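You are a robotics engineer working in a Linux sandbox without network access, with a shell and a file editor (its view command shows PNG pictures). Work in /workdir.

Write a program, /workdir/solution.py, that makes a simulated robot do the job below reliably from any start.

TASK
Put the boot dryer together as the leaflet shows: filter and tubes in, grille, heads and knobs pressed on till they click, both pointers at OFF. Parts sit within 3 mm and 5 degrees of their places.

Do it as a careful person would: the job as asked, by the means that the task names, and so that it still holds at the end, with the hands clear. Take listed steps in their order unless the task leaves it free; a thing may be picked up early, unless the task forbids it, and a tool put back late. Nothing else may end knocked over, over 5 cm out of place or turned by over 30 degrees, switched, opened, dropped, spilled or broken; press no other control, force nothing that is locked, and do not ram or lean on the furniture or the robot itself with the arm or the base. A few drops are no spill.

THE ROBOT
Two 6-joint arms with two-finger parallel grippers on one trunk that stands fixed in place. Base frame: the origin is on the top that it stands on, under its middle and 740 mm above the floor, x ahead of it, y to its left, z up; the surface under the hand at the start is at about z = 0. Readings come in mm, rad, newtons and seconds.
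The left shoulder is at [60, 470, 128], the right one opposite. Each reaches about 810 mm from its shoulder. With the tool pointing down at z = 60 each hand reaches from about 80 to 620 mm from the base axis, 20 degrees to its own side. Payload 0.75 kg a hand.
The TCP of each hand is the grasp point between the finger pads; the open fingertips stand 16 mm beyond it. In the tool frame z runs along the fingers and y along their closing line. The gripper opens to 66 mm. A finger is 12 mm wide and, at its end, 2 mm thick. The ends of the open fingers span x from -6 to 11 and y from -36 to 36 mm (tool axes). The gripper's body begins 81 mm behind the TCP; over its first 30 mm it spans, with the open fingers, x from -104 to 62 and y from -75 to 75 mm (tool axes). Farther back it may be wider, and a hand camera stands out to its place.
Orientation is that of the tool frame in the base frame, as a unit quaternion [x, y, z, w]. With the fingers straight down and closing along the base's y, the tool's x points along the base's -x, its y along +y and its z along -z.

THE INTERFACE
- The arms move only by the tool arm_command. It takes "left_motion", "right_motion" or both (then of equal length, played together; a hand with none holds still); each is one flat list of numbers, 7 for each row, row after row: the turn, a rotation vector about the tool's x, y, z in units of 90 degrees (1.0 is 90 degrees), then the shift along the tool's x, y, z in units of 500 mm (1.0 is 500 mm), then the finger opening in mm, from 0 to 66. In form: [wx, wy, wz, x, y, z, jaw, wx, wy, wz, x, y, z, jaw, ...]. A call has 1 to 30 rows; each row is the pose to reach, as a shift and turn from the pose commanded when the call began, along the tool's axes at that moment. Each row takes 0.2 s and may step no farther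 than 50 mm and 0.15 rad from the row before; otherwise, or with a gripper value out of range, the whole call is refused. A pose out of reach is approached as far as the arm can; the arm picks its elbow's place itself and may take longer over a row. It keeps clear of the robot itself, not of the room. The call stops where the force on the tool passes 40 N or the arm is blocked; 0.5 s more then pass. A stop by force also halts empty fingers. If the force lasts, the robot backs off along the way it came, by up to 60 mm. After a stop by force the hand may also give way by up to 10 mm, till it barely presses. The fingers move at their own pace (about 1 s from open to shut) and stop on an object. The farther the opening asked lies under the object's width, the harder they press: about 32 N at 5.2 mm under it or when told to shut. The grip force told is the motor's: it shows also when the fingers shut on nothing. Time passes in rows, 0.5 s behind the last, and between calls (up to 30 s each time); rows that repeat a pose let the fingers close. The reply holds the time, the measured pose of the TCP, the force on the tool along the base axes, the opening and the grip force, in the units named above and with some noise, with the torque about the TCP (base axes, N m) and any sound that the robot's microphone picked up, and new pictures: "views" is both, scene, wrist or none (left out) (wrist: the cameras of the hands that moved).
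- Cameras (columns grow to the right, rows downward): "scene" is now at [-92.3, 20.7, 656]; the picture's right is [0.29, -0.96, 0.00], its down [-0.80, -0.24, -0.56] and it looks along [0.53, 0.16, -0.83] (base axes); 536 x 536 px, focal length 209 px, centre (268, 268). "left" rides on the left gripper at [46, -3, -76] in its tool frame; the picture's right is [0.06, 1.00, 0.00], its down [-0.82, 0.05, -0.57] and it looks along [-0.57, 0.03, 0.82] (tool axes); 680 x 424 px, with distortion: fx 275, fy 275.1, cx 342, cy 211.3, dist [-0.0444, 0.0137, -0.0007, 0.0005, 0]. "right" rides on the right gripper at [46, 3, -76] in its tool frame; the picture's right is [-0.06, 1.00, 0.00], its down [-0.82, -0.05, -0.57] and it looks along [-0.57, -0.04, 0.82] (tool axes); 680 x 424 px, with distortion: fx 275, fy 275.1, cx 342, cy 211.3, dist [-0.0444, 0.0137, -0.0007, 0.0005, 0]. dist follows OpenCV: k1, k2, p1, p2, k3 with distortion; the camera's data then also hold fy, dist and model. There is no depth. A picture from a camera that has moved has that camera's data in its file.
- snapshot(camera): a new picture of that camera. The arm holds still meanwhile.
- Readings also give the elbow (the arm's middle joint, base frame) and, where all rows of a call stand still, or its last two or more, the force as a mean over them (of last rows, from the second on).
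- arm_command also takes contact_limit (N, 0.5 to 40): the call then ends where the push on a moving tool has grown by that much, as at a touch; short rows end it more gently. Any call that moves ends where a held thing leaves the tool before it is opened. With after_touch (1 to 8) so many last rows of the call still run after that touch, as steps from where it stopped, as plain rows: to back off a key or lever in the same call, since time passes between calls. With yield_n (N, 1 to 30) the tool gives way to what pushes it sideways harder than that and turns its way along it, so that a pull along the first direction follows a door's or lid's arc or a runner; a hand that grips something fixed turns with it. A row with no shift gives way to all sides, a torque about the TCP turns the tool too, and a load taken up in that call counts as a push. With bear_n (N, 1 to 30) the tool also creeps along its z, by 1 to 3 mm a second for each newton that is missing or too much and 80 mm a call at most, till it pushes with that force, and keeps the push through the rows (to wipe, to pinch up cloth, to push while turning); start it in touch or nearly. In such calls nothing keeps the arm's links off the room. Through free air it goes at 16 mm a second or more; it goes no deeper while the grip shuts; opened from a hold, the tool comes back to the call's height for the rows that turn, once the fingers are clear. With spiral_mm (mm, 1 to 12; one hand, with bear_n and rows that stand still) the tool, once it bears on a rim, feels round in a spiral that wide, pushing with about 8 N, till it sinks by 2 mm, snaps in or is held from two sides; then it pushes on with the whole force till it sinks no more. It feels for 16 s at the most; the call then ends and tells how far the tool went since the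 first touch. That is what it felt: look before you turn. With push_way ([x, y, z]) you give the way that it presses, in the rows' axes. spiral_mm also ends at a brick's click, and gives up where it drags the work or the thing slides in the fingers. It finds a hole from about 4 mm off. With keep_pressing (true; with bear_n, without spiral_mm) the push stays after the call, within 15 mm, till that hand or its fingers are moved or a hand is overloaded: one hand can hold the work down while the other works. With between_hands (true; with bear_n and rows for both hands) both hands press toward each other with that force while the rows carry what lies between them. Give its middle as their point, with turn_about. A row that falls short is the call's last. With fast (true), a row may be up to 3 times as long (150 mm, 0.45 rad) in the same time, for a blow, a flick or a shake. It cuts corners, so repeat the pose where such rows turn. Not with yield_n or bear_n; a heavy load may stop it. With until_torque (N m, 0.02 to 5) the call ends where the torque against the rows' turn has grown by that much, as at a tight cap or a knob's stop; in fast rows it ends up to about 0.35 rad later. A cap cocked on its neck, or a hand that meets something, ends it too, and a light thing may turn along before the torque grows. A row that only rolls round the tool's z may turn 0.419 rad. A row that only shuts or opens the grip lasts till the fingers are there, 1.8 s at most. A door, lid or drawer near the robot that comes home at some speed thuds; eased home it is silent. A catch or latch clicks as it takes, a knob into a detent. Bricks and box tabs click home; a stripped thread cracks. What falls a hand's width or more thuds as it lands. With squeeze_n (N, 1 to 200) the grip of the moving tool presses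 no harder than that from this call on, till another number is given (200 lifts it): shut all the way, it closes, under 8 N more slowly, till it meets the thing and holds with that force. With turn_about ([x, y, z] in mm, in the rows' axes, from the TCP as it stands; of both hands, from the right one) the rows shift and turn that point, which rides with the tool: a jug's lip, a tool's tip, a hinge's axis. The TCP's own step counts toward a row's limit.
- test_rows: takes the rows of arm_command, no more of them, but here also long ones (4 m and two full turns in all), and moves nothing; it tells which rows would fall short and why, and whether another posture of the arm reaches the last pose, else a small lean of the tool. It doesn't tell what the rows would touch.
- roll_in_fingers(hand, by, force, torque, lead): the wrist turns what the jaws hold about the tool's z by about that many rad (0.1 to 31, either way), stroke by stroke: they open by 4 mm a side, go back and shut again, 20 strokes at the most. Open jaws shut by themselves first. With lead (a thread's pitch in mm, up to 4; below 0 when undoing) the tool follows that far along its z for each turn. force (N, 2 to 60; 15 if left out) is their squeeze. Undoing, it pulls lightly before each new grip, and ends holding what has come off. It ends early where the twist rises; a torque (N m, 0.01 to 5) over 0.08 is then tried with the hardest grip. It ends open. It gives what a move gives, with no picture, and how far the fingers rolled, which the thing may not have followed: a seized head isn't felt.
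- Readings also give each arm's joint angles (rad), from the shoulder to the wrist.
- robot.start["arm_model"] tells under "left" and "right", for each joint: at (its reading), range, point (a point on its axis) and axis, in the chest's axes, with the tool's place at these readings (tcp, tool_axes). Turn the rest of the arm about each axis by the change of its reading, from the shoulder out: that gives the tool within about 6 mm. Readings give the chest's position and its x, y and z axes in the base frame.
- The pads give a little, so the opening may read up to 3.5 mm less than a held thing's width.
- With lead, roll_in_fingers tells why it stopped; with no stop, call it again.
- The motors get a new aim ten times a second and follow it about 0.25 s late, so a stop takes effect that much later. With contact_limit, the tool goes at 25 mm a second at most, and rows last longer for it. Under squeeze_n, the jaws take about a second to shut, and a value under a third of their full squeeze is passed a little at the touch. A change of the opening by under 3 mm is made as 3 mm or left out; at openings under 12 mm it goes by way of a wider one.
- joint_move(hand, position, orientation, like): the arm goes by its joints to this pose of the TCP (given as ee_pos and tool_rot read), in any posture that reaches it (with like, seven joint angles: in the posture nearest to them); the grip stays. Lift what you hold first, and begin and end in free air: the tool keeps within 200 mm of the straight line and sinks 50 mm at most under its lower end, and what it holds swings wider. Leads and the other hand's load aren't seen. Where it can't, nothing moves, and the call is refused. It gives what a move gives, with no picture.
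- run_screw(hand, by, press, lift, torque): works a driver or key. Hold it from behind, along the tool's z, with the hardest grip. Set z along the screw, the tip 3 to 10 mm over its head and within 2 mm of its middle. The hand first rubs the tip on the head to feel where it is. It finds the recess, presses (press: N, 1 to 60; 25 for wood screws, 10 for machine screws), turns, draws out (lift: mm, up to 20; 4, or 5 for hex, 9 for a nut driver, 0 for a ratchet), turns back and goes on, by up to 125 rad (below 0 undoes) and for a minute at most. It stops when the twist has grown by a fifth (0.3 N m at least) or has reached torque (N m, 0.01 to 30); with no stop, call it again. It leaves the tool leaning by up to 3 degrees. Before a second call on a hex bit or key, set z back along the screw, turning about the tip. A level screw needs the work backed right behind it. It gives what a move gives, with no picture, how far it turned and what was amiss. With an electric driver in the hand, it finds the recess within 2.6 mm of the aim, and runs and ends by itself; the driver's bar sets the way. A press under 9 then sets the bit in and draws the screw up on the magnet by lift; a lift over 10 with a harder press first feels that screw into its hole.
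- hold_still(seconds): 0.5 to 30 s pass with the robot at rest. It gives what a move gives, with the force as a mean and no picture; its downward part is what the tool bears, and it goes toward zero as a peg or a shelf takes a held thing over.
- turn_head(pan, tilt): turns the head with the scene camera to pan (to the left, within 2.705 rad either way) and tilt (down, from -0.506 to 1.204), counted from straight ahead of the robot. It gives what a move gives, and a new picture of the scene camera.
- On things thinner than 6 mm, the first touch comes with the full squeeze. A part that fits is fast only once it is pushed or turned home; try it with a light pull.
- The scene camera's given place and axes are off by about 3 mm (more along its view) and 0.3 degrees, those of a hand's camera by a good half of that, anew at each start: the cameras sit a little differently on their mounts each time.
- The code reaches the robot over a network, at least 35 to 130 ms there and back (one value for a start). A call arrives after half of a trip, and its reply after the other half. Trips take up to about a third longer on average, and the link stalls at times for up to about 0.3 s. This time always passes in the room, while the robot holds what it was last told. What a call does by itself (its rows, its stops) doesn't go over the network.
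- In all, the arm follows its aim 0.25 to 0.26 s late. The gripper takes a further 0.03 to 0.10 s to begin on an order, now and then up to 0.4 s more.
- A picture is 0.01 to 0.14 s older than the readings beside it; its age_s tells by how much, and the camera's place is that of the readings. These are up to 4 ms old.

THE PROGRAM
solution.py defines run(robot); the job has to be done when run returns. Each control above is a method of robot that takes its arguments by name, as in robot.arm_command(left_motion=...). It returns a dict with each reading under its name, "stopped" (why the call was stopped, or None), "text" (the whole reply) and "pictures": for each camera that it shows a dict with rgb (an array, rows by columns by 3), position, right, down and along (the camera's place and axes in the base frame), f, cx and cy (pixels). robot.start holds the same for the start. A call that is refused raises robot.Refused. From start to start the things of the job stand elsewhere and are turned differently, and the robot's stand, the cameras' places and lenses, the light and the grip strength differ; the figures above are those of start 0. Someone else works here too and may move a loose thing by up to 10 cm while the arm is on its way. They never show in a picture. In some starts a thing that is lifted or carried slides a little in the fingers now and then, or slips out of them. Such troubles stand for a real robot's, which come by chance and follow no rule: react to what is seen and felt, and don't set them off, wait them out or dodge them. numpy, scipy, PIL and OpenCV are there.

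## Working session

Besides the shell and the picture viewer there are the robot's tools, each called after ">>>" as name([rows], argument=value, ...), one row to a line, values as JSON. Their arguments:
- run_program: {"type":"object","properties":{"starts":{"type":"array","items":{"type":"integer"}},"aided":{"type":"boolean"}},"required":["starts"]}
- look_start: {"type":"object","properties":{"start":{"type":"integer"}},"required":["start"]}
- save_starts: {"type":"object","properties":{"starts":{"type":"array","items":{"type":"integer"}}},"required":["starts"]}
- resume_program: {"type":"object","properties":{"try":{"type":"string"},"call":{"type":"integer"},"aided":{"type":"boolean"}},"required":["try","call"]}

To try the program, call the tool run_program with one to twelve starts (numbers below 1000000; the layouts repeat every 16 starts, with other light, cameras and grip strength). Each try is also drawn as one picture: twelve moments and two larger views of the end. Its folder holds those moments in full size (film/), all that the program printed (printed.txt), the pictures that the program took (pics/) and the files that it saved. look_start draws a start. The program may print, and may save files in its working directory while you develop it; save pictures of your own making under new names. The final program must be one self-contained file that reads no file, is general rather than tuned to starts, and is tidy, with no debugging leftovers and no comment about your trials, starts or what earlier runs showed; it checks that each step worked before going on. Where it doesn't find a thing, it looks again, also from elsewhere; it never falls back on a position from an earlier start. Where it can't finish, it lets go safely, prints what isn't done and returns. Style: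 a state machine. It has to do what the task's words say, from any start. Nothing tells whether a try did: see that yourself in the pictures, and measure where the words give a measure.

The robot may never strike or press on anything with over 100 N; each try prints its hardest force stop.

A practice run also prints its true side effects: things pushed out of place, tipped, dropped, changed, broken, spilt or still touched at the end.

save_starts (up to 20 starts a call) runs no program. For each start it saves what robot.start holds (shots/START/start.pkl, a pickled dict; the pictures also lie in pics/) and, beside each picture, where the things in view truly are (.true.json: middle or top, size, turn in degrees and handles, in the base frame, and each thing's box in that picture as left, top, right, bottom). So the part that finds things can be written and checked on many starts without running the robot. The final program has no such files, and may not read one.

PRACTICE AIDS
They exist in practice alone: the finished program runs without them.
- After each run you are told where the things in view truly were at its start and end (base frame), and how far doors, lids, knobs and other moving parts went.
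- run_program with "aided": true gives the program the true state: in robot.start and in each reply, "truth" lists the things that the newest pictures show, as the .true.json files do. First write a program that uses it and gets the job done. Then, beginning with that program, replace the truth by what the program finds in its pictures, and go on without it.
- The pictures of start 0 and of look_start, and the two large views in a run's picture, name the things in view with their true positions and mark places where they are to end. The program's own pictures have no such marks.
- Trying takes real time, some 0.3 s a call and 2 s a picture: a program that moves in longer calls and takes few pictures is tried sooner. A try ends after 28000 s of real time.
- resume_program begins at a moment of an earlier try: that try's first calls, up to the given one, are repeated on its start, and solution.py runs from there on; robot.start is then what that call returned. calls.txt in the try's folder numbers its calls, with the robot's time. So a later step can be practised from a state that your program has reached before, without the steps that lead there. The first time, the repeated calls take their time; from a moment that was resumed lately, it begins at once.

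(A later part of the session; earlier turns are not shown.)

View /tmp/m0.png

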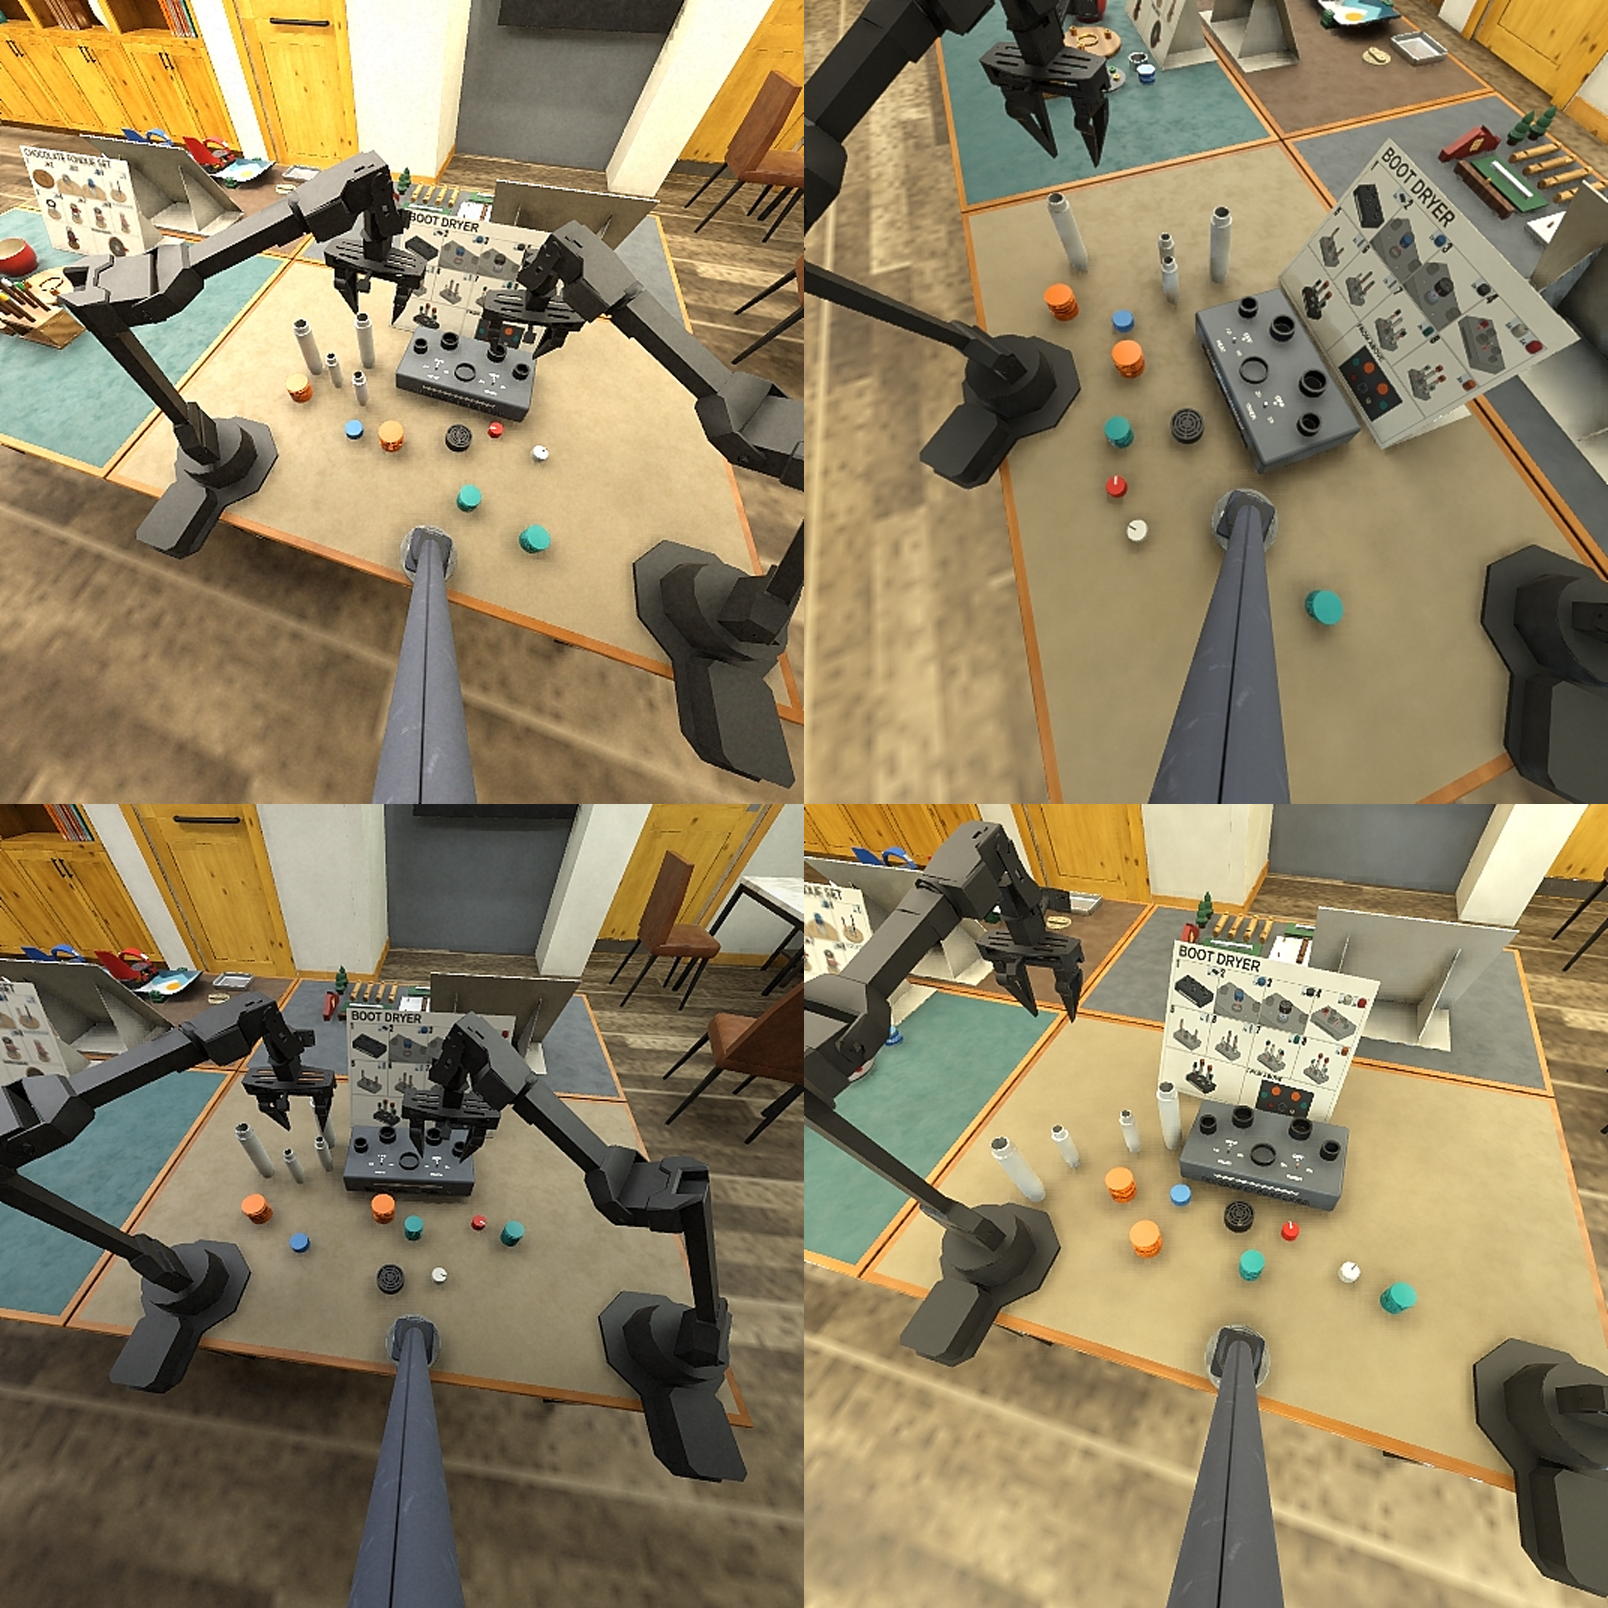

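View /tmp/m1.png

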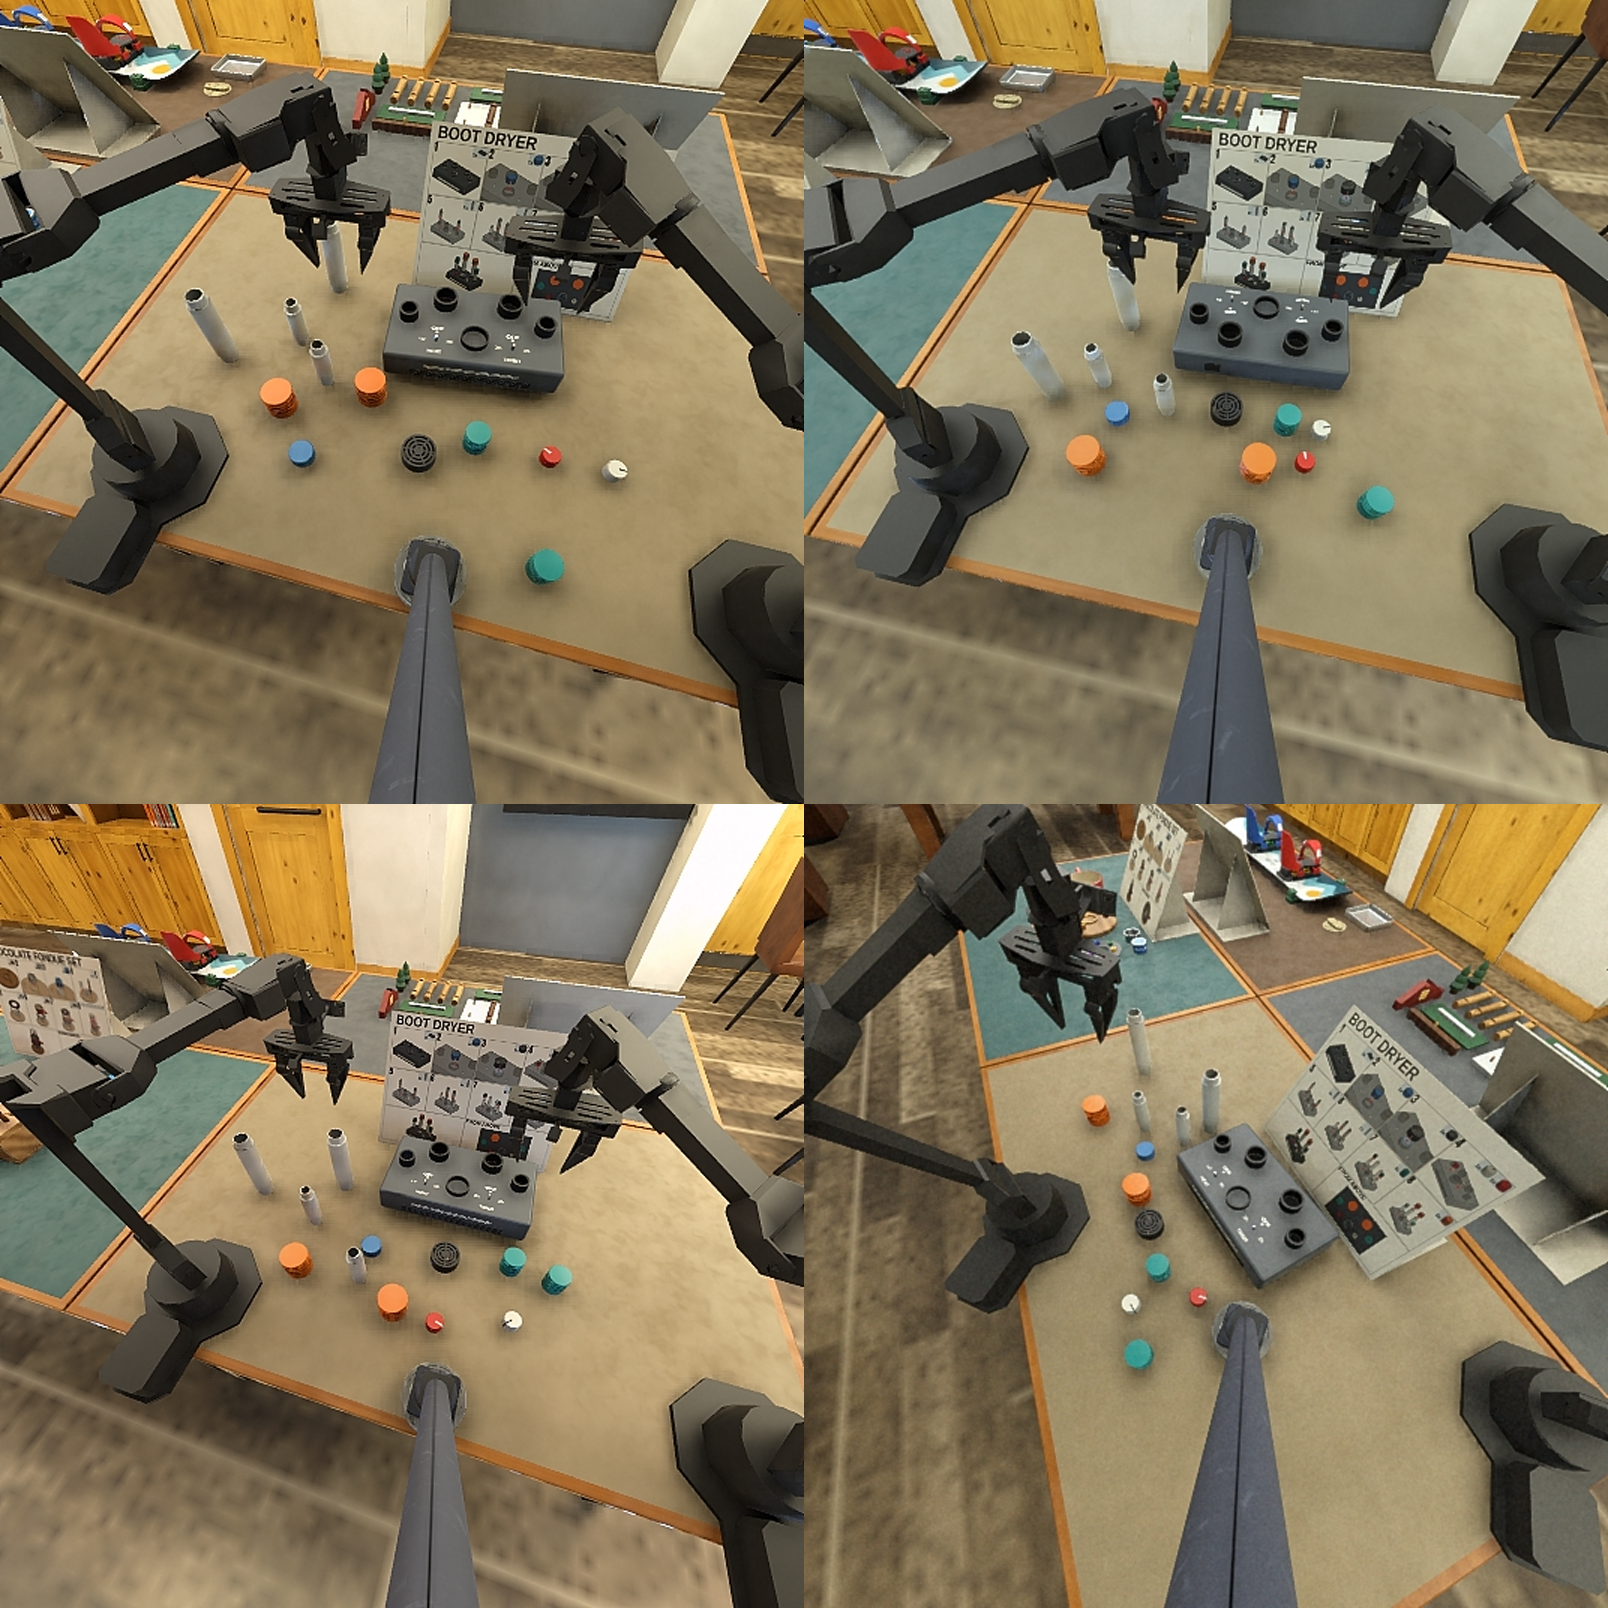

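View /workdir/runs/002_start1/pics/000_scene.png

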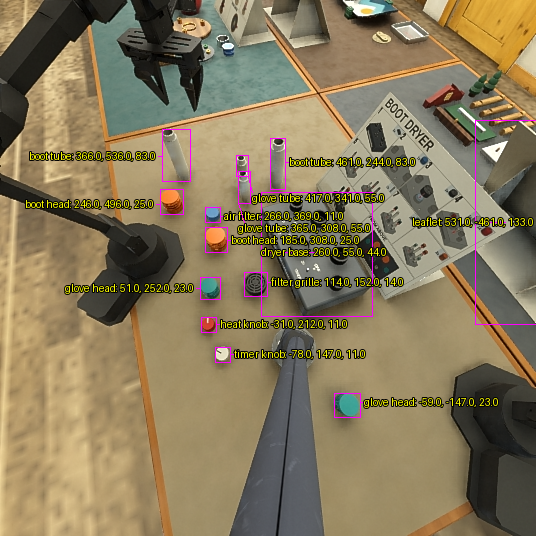

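```bash
mkdir -p /workdir/dev && cd /workdir && cat > dev/xlib.py <<'EOF'
import numpy as np, pickle, math, time
from scipy.spatial.transform import Rotation as Rot
np.set_printoptions(precision=2, suppress=True, linewidth=160)
def tool_R(yaw, tilt, flip=False):
    "tool z leans by tilt (deg) toward heading yaw (deg)"
    R = Rot.from_euler('z', yaw, degrees=True).as_matrix() @ Rot.from_euler('y', -tilt, degrees=True).as_matrix() @ np.diag([-1., 1, -1])
    return R @ np.diag([-1., -1, 1]) if flip else R
class X:
    def __init__(s, robot):
        s.r = robot; s.last = robot.start; s.log = []
        s.cmd = {h: s.pose(h) for h in ('left', 'right')}
        s.jaw = {h: s.last[h + '_finger_gap'] for h in ('left', 'right')}
    def pose(s, h):
        return np.array(s.last[h + '_ee_pos'], float), Rot.from_quat(s.last[h + '_tool_rot']).as_matrix()
    def rec(s, tag, r):
        s.last = {**s.last, **r}
        s.log.append((tag, r, {h: (v[0].copy(), v[1].copy()) for h, v in s.cmd.items()}))
        return r
    def save(s): pickle.dump(s.log, open('log.pkl', 'wb'))
    def go(s, h, p, R=None, jaw=None, step=35, hold=1, tag='', **kw):
        p0, R0 = s.cmd[h]; p = np.array(p, float); R = R0 if R is None else R
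        if jaw is not None: s.jaw[h] = jaw
        w = Rot.from_matrix(R0.T @ R).as_rotvec()
        n = max(1, math.ceil(np.linalg.norm(p - p0) / step), math.ceil(np.linalg.norm(w) / 0.12))
        P = [(p0 + (p - p0) * k / n, R0 @ Rot.from_rotvec(w * k / n).as_matrix()) for k in range(1, n + 1)]
        P += [P[-1]] * hold
        while P:
            part, P = P[:30], P[30:]
            a, A = s.cmd[h]; rows = []
            for q, Q in part:
                rows += list(Rot.from_matrix(A.T @ Q).as_rotvec() / (np.pi / 2)) + list(A.T @ (q - a) / 500) + [s.jaw[h]]
            r = s.r.arm_command(**{h + '_motion': [float(v) for v in rows]}, **kw)
            s.cmd[h] = part[-1]
            s.rec(tag, r)
            m, M = s.pose(h)
            print(tag, h, 't=%.1f' % r['clock'], 'cmd', s.cmd[h][0], 'err', m - s.cmd[h][0], np.degrees(Rot.from_matrix(M @ s.cmd[h][1].T).as_rotvec()), 'F', r[h + '_contact_force'], 'q', r[h + '_joint angles'], 'gap', r[h + '_finger_gap'], r[h + '_gripper_force'], r['stopped'])
            if r['stopped']:
                print(r['text']); s.cmd[h] = s.pose(h); break
        return r
    def snap(s, cam, tag=''):
        return s.rec('snap ' + tag, s.r.snapshot(camera=cam))
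EOF
cat > dev/e1.py <<'EOF'
def run(robot):
    import os
    print(os.getcwd(), os.listdir('.'))
    print([k for k in robot.start], [a for a in dir(robot) if not a.startswith('_')])
    x = X(robot)
    L = 'left'
    x.go(L, [400, 250, 320], tool_R(-20, 20))
    r = x.go(L, [480, 170, 290], tool_R(-10, 30)); print(r['text'])
    r = x.snap(L); print(r['text'], {k: v for k, v in r.items() if k not in ('pictures', 'text')})
    for p, yaw in (([560, 230, 250], -8), ([550, 120, 250], -8), ([540, 30, 250], -15), ([510, 30, 190], -15), ([510, 120, 190], -10), ([500, 130, 230], 5)):
        x.go(L, p, tool_R(yaw, 30)); x.snap(L)
    x.go(L, [420, 100, 230], tool_R(-20, 10)); x.snap(L)
    x.go(L, [380, 60, 170], tool_R(0, 0)); x.snap(L)
    x.go(L, [360, 110, 130], tool_R(0, 0)); x.snap(L)
    x.go(L, [300, 100, 140], tool_R(-30, 20)); x.snap(L)
    x.go(L, [230, 100, 110], tool_R(-45, 20)); x.snap(L)
    x.save()
EOF
cat dev/xlib.py dev/e1.py > solution.py
```

```text
(no output)
```

>>> run_program(starts=[3], aided=true)

```text
start 3: the program ran to its end; ended at 20 s after 25 calls; force stops 0; side effects: none; picture: runs/003_start3/film.png
truly, at the start (base frame, mm): dryer base middle [409.0, 42.0, 44.0], turned -90.0 degrees; air filter middle [273.0, 184.0, 11.0], turned 108.0 degrees; boot tube middle [197.0, 471.0, 83.0], turned -168.0 degrees; boot tube middle [403.0, 245.0, 83.0], turned -102.0 degrees; glove tube middle [293.0, 434.0, 55.0], turned 82.0 degrees; glove tube middle [366.0, 322.0, 55.0], turned -41.0 degrees; filter grille middle [257.0, 58.0, 14.0], turned 30.0 degrees; heat knob middle [254.0, -43.0, 11.0], turned -75.0 degrees; timer knob middle [202.0, -159.0, 11.0], turned -122.0 degrees; boot head middle [155.0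, 211.0, 25.0], turned -72.0 degrees; boot head middle [254.0, 303.0, 25.0], turned -47.0 degrees; glove head middle [172.0, -240.0, 23.0], turned -52.0 degrees; glove head middle [160.0, 13.0, 23.0], turned -77.0 degrees; leaflet middle [641.0, 123.0, 133.0], turned -96.0 degrees
truly, at the end (base frame, mm): dryer base middle [409.0, 42.0, 44.0], turned -90.0 degrees; air filter middle [273.0, 184.0, 11.0], turned 108.0 degrees; boot tube middle [197.0, 471.0, 83.0], turned -168.0 degrees; boot tube middle [403.0, 245.0, 83.0], turned -102.0 degrees; glove tube middle [293.0, 434.0, 55.0], turned 82.0 degrees; filter grille middle [257.0, 58.0, 14.0], turned 30.0 degrees; heat knob middle [254.0, -43.0, 11.0], turned -75.0 degrees; timer knob middle [202.0, -159.0, 11.0], turned -122.0 degrees; boot head middle [155.0, 211.0, 25.0], turned -72.0 degrees; boot head middle [254.0, 303.0, 25.0], turned -47.0 degrees; glove head middle [172.0, -240.0, 23.0], turned -52.0 degrees; glove head middle [160.0, 13.0, 23.0], turned -77.0 degrees; leaflet middle [641.0, 123.0, 133.0], turned -96.0 degrees
2.0, 'tilt': 0, 'foot_top_z': [0.0, 21.0]}, {'name': 'boot head', 'centre': [155.0, 211.0, 25.0], 'size': [54.0, 54.0, 50.0], 'yaw': -72.0, 'tilt': 0, 'foot_top_z': [0.0, 50.0]}, {'name': 'boot head', 'centre': [254.0, 303.0, 25.0], 'size': [54.0, 54.0, 50.0], 'yaw': -47.0, 'tilt': 0, 'foot_top_z': [0.0, 50.0]}, {'name': 'glove head', 'centre': [172.0, -240.0, 23.0], 'size': [42.0, 42.0, 46.0], 'yaw': -52.0, 'tilt': 0, 'foot_top_z': [0.0, 46.0]}, {'name': 'glove head', 'centre': [160.0, 13.0, 23.0], 'size': [42.0, 42.0, 46.0], 'yaw': -77.0, 'tilt': 0, 'foot_top_z': [0.0, 46.0]}, {'name': 'leaflet', 'centre': [641.0, 123.0, 133.0], 'size': [420.0, 193.0, 265.0], 'yaw': -96.0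, 'tilt': 0, 'foot_top_z': [0.0, 265.0]}]}
 left t=5.1 cmd [560. 230. 250.] err [-1.4  1.4 -0.8] [0.47 0.47 0.16] F [-5.2, 2.6, -0.8] q [0.513, 0.367, 0.0, 1.082, -0.199, 1.218, 0.396] gap 65.9 0.1 None
 left t=6.7 cmd [550. 120. 250.] err [-0.8 -1.  -0.2] [ 0.49  0.22 -0.42] F [-6.6, 5.5, -4.3] q [0.712, 0.67, 0.0, 0.571, -0.276, 1.459, 0.531] gap 65.9 0.0 None
 left t=7.8 cmd [540.  30. 250.] err [ 5.7 63.8 -1.7] [ 0.26 -0.17  5.1 ] F [-3.7, 4.2, -2.4] q [0.749, 0.803, 0.0, 0.328, -0.279, 1.562, 0.511] gap 65.9 0.2 None
 left t=9.1 cmd [510.  30. 190.] err [  8.  61. -15.] [1.44 0.74 5.14] F [7.2, -6.9, 1.8] q [0.791, 0.585, 0.0, 0.972, -0.325, 1.192, 0.672] gap 65.9 0.1 None
 left t=10.5 cmd [510. 120. 190.] err [  0.1  59.1 -11.4] [0.95 0.57 4.9 ] F [4.2, -2.4, 0.2] q [0.679, 0.339, 0.0, 1.361, -0.335, 1.038, 0.696] gap 65.9 0.2 None
 left t=11.9 cmd [500. 130. 230.] err [ -1.2  61.4 -13.7] [0.94 0.99 4.64] F [-0.8, 0.6, -2.7] q [0.716, 0.335, 0.0, 1.237, -0.417, 1.269, 0.942] gap 65.9 0.1 None
 left t=13.7 cmd [420. 100. 230.] err [ 1.7 55.4 -6.9] [0.86 0.13 5.3 ] F [-3.0, 2.4, -2.8] q [0.754, 0.326, 0.0, 1.154, -0.093, 1.52, 0.494] gap 65.9 0.0 None
 left t=15.3 cmd [380.  60. 170.] err [ 5.  51.8 -1.6] [ 0.69 -0.46  4.93] F [-3.7, 4.8, -2.6] q [0.84, 0.452, 0.0, 1.133, -0.012, 1.562, 0.925] gap 65.9 0.1 None
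 left t=16.5 cmd [360. 110. 130.] err [ 1.9 47.4 -8. ] [1.38 0.23 5.04] F [4.6, -5.2, 1.7] q [0.808, 0.309, 0.0, 1.51, -0.012, 1.342, 0.899] gap 65.9 0.1 None
 left t=18.6 cmd [300. 100. 140.] err [ 4.  44.1 -6.6] [1.12 0.01 5.2 ] F [2.5, -3.5, 0.8] q [1.028, 0.035, 0.0, 1.888, -0.25, 0.955, 0.709] gap 65.9 0.1 None
 left t=20.0 cmd [230. 100. 110.] err [ 4.3 38.4 -6.4] [ 1.19 -0.44  5.36] F [2.1, -3.8, 0.7] q [1.18, -0.033, 0.0, 2.082, -0.239, 0.815, 0.625] gap 65.9 0.1 None
```

```bash
cd /workdir/runs/003_start3; ls . pics film; cut -c1-900 printed.txt | head -60; cat calls.txt | cut -c1-200 | head -12
```

```text
.:
calls.txt
film
film.png
log.pkl
pics
printed.txt
solution.py

film:
00_0s.png
01_0s.png
02_5s.png
03_5s.png
04_5s.png
05_10s.png
06_10s.png
07_16s.png
08_16s.png
09_16s.png
10_20s.png
11_20s.png

pics:
000_left.json
000_left.png
000_right.json
000_right.png
000_scene.json
000_scene.png
003_left.json
003_left.png
006_left.json
006_left.png
008_left.json
008_left.png
010_left.json
010_left.png
012_left.json
012_left.png
015_left.json
015_left.png
017_left.json
017_left.png
019_left.json
019_left.png
021_left.json
021_left.png
024_left.json
024_left.png
026_left.json
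026_left.png
028_left.json
028_left.png
/workdir/runs/003_start3 ['.link', 'solution.py', 'printed.txt', 'pics']
['stopped', 'text', 'clock', 'left_ee_pos', 'left_tool_rot', 'left_contact_force', 'left_moment', 'left_finger_gap', 'left_gripper_force', 'left_joint angles', 'left_elbow', 'right_ee_pos', 'right_tool_rot', 'right_contact_force', 'right_moment', 'right_finger_gap', 'right_gripper_force', 'right_joint angles', 'right_elbow', 'chest position', 'chest axes', 'head pan, tilt', 'truth', 'pictures', 'arm_model'] ['Refused', 'start']
 left t=2.0 cmd [400. 250. 320.] err [-3.4  2.1 -1.4] [ 0.49  0.49 -0.17] F [-3.7, 2.2, -2.5] q [0.621, -0.042, 0.0, 1.354, -0.094, 1.504, 0.26] gap 65.9 0.1 None
 left t=3.5 cmd [480. 170. 290.] err [-0.1  2.  -1.5] [ 0.69  0.17 -0.03] F [-4.3, 4.2, -3.4] q [0.719, 0.258, 0.0, 1.114, -0.276, 1.33, 0.546] gap 65.9 0.0 None
clock: 3.5
left_ee_pos: [479.9, 172.0, 288.5]
left_tool_rot: [0.086, 0.963, -0.017, 0.256]
left_contact_force: [-4.3, 4.2, -3.4]
left_moment: [-0.12, -0.02, -0.03]
left_finger_gap: 65.9
left_gripper_force: 0.0
left_joint angles: [0.719, 0.258, 0.0, 1.114, -0.276, 1.33, 0.546]
left_elbow: [160.9, 381.1, 402.8]
right_ee_pos: [396.3, -470.2, 284.7]
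right_tool_rot: [0.0, 1.0, 0.002, -0.008]
right_contact_force: [0.0, -0.1, -0.4]
right_moment: [-0.03, -0.01, 0.05]
right_finger_gap: 65.9
right_gripper_force: 0.2
right_joint angles: [-0.003, -0.051, 0.0, 1.442, 0.003, 1.768, -0.002]
right_elbow: [103.9, -470.0, 430.9]
left joints allow a turn about the tool's z of: [3.491, -2.443]
chest position: [0.0, -0.0, 128.0]
chest axes: [[1.0, 0.0, 0.0], [0.0, 1.0, 0.0], [0.0, 0.0, 1.0]]
head pan, tilt: [0.291, 1.04]
taken {'stopped': None, 'taken': '', 'truth': [{'name': 'dryer base', 'centre': [409.0, 42.0, 44.0], 'size': [320.0, 180.0, 88.0], 'yaw': -90.0, 'tilt': 0, 'foot_top_z': [0.0, 88.0]}, {'name': 'air filter', 'centre': [273.0, 184.0, 11.0], 'size': [42.0, 42.0, 22.0], 'yaw': 108.0, 'tilt': 0, 'foot_top_z': [0.0, 22.0]}, {'name': 'boot tube', 'centre': [197.0, 471.0, 83.0], 'size': [40.0, 40.0, 165.0], 'yaw': -168.0, 'tilt': 0, 'foot_top_z': [0.0, 165.0]}, {'name': 'boot tube', 'centre': [403.0, 245.0, 83.0], 'size': [40.0, 40.0, 165.0], 'yaw': -102.0, 'tilt': 0, 'foot_top_z': [0.0, 165.0]}, {'name': 'glove tube', 'centre': [293.0, 434.0, 55.0], 'size': [31.0, 31.0, 110.0], 'yaw': 82.0, 'tilt': 0, 'foot_top_z': [0.0, 110.0]}, {'name': 'glove tube', 'centre': [366.0, 322.0, 55.0], 'size': [31.0, 31.0, 110.0], 'yaw': -41.0, 'tilt': 0, 'foot_top_z': [0.0, 110.0]}, {'name': 'filter grille', 'ce
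 left t=5.1 cmd [560. 230. 250.] err [-1.4  1.4 -0.8] [0.47 0.47 0.16] F [-5.2, 2.6, -0.8] q [0.513, 0.367, 0.0, 1.082, -0.199, 1.218, 0.396] gap 65.9 0.1 None
 left t=6.7 cmd [550. 120. 250.] err [-0.8 -1.  -0.2] [ 0.49  0.22 -0.42] F [-6.6, 5.5, -4.3] q [0.712, 0.67, 0.0, 0.571, -0.276, 1.459, 0.531] gap 65.9 0.0 None
 left t=7.8 cmd [540.  30. 250.] err [ 5.7 63.8 -1.7] [ 0.26 -0.17  5.1 ] F [-3.7, 4.2, -2.4] q [0.749, 0.803, 0.0, 0.328, -0.279, 1.562, 0.511] gap 65.9 0.2 None
 left t=9.1 cmd [510.  30. 190.] err [  8.  61. -15.] [1.44 0.74 5.14] F [7.2, -6.9, 1.8] q [0.791, 0.585, 0.0, 0.972, -0.325, 1.192, 0.672] gap 65.9 0.1 None
 left t=10.5 cmd [510. 120. 190.] err [  0.1  59.1 -11.4] [0.95 0.57 4.9 ] F [4.2, -2.4, 0.2] q [0.679, 0.339, 0.0, 1.361, -0.335, 1.038, 0.696] gap 65.9 0.2 None
 left t=11.9 cmd [500. 130. 230.] err [ -1.2  61.4 -13.7] [0.94 0.99 4.64] F [-0.8, 0.6, -2.7] q [0.716, 0.335, 0.0, 1.237, -0.417, 1.269, 0.942] gap 65.9 0.1 None
 left t=13.7 cmd [420. 100. 230.] err [ 1.7 55.4 -6.9] [0.86 0.13 5.3 ] F [-3.0, 2.4, -2.8] q [0.754, 0.326, 0.0, 1.154, -0.093, 1.52, 0.494] gap 65.9 0.0 None
 left t=15.3 cmd [380.  60. 170.] err [ 5.  51.8 -1.6] [ 0.69 -0.46  4.93] F [-3.7, 4.8, -2.6] q [0.84, 0.452, 0.0, 1.133, -0.012, 1.562, 0.925] gap 65.9 0.1 None
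 left t=16.5 cmd [360. 110. 130.] err [ 1.9 47.4 -8. ] [1.38 0.23 5.04] F [4.6, -5.2, 1.7] q [0.808, 0.309, 0.0, 1.51, -0.012, 1.342, 0.899] gap 65.9 0.1 None
 left t=18.6 cmd [300. 100. 140.] err [ 4.  44.1 -6.6] [1.12 0.01 5.2 ] F [2.5, -3.5, 0.8] q [1.028, 0.035, 0.0, 1.888, -0.25, 0.955, 0.709] gap 65.9 0.1 None
 left t=20.0 cmd [230. 100. 110.] err [ 4.3 38.4 -6.4] [ 1.19 -0.44  5.36] F [2.1, -3.8, 0.7] q [1.18, -0.033, 0.0, 2.082, -0.239, 0.815, 0.625] gap 65.9 0.1 None
1 2.0 s arm_command
2 3.5 s arm_command
3 3.5 s snapshot
4 5.1 s arm_command
5 5.2 s snapshot
6 6.7 s arm_command
7 6.8 s snapshot
8 7.8 s arm_command
9 7.8 s snapshot
10 9.1 s arm_command
11 9.1 s snapshot
12 10.5 s arm_command
```

```bash
cd /workdir; cat > dev/mont.py <<'EOF'
import sys, cv2, numpy as np
# usage: mont.py out cols scale rot files...
out, cols, sc, rot = sys.argv[1], int(sys.argv[2]), float(sys.argv[3]), int(sys.argv[4])
ims = []
for f in sys.argv[5:]:
    crop = None
    if ':' in f:
        f, c = f.split(':'); crop = [int(v) for v in c.split(',')]
    im = cv2.imread(f)
    if crop: im = im[crop[1]:crop[3], crop[0]:crop[2]]
    if rot: im = im[::-1, ::-1]
    im = cv2.resize(im, None, fx=sc, fy=sc, interpolation=cv2.INTER_CUBIC if sc > 1 else cv2.INTER_AREA)
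    cv2.putText(im, f.split('/')[-1][:-4], (3, 12), 0, 0.45, (255, 0, 255), 1)
    ims.append(im)
H = max(i.shape[0] for i in ims); W = max(i.shape[1] for i in ims)
rows = -(-len(ims) // cols); M = np.zeros((rows * H, cols * W, 3), np.uint8)
for k, i in enumerate(ims): M[k // cols * H:k // cols * H + i.shape[0], k % cols * W:k % cols * W + i.shape[1]] = i
cv2.imwrite(out, M)
EOF
P=runs/003_start3/pics; python3 dev/mont.py /tmp/a.png 2 1.4 1 $P/003_left.png $P/006_left.png $P/008_left.png $P/010_left.png $P/012_left.png $P/015_left.png
```

```text
(no output)
```

View /tmp/a.png

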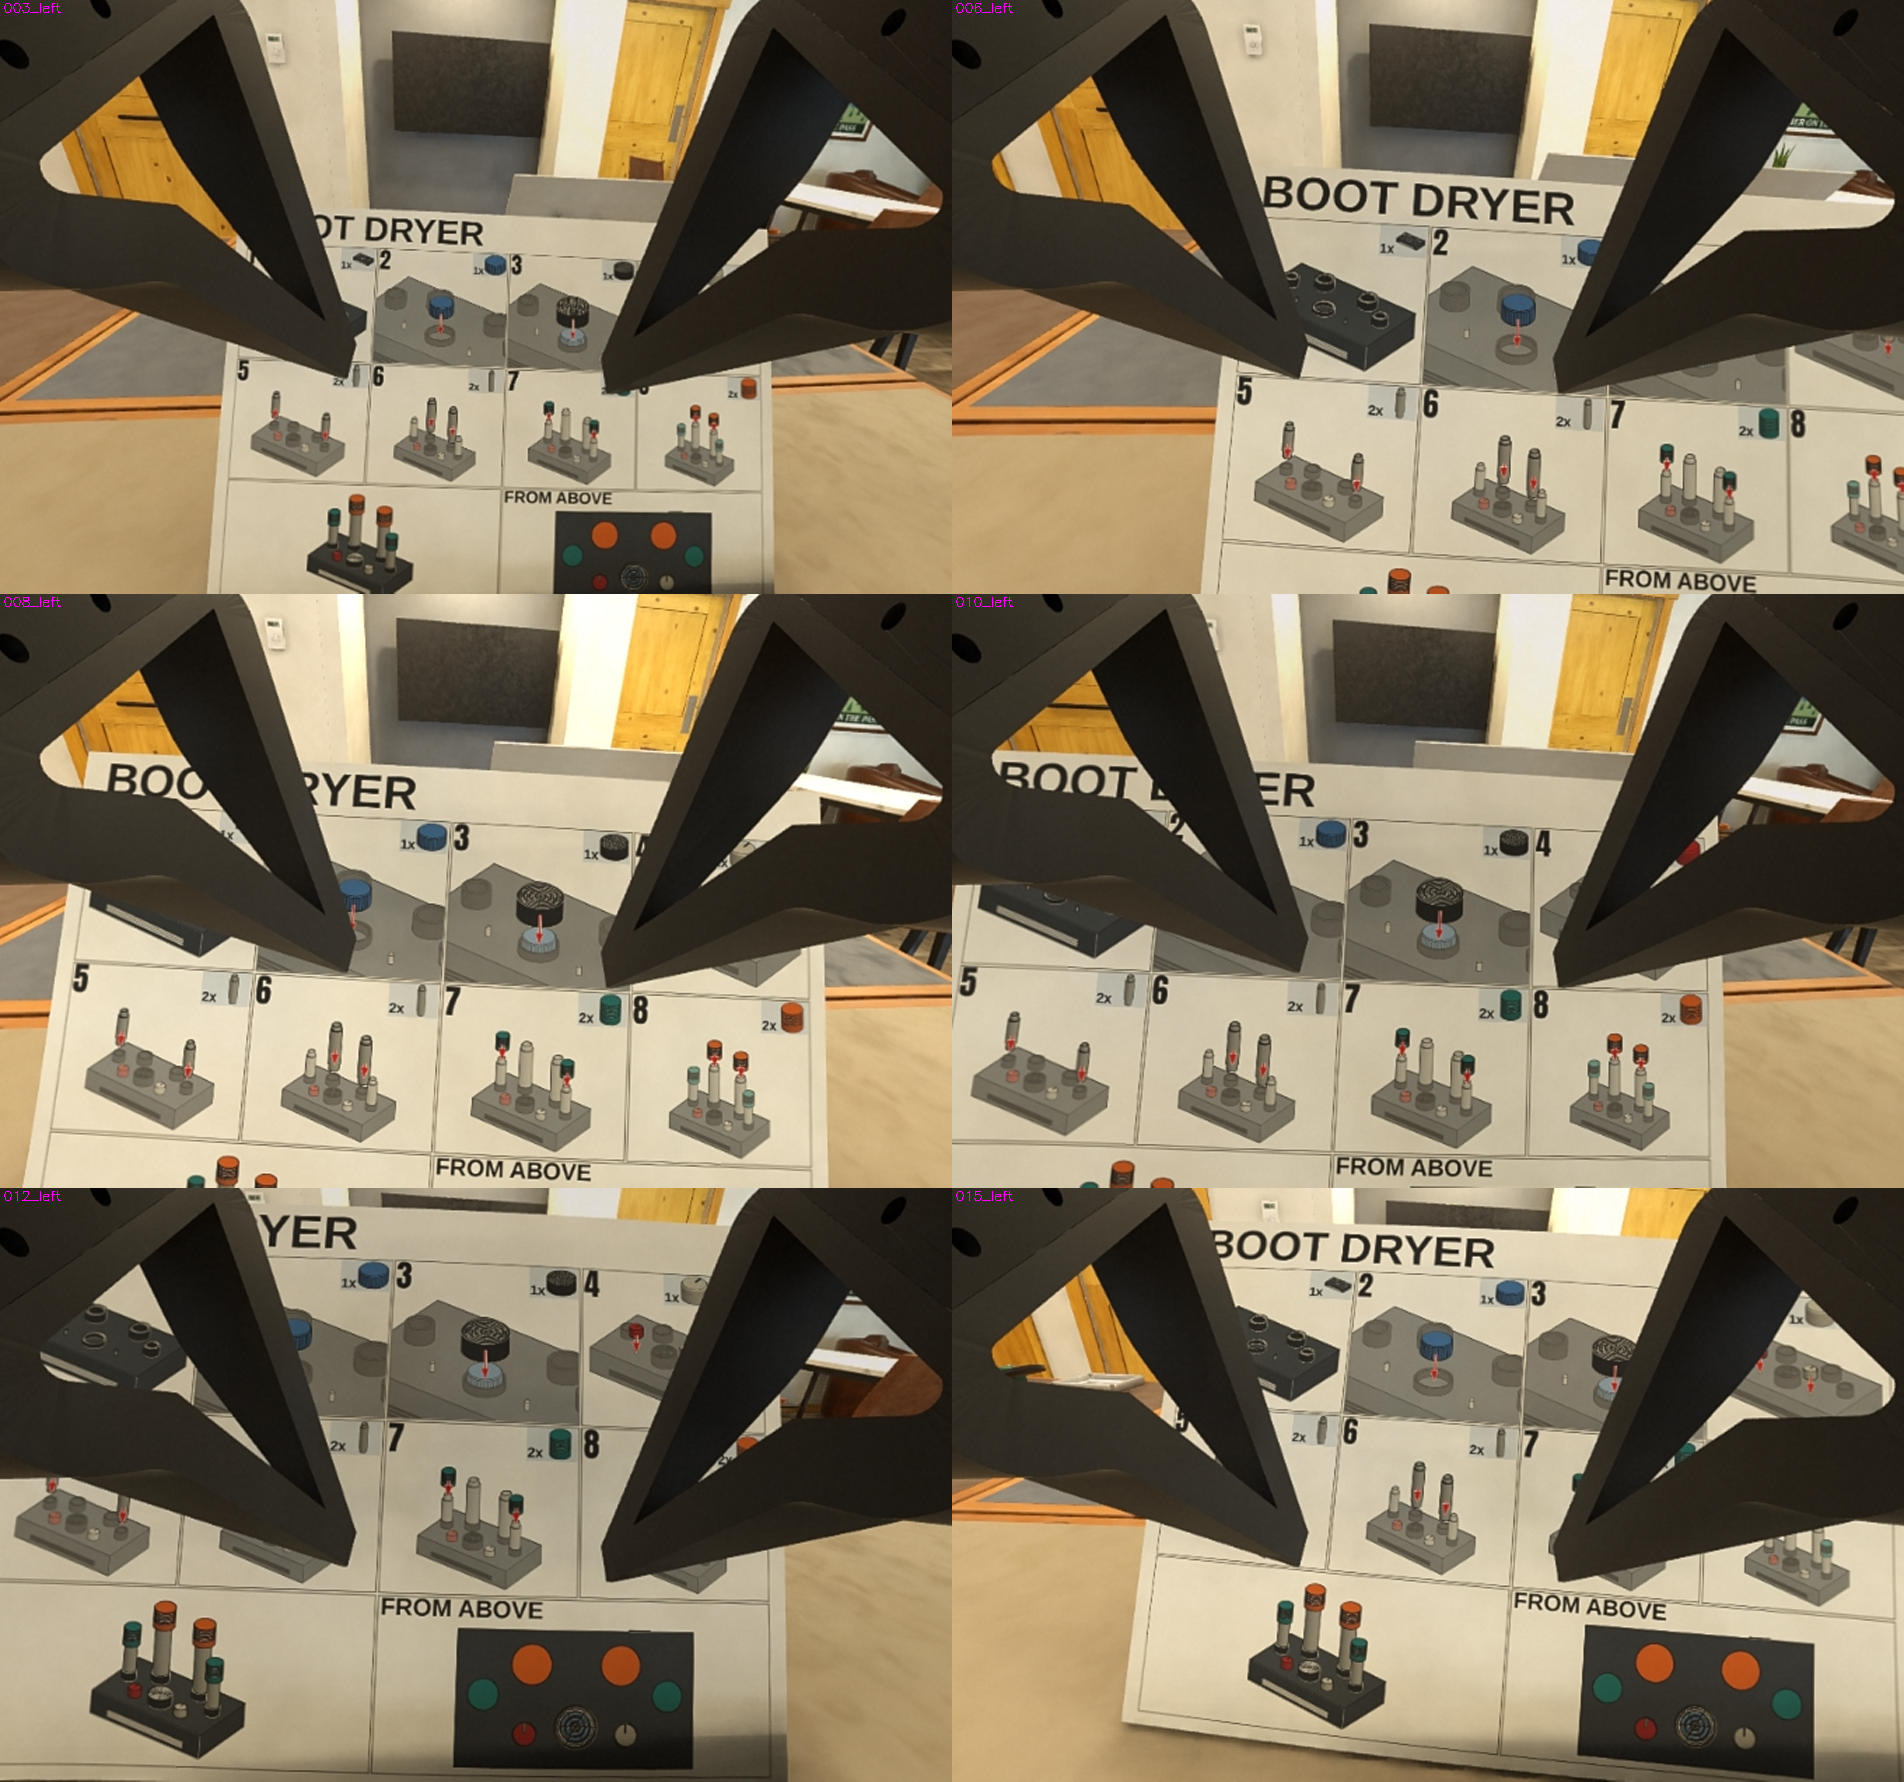

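```bash
cd /workdir; P=runs/003_start3/pics; python3 dev/mont.py /tmp/a.png 2 1.4 1 $P/021_left.png $P/024_left.png $P/026_left.png $P/028_left.png
```

```text
(no output)
```

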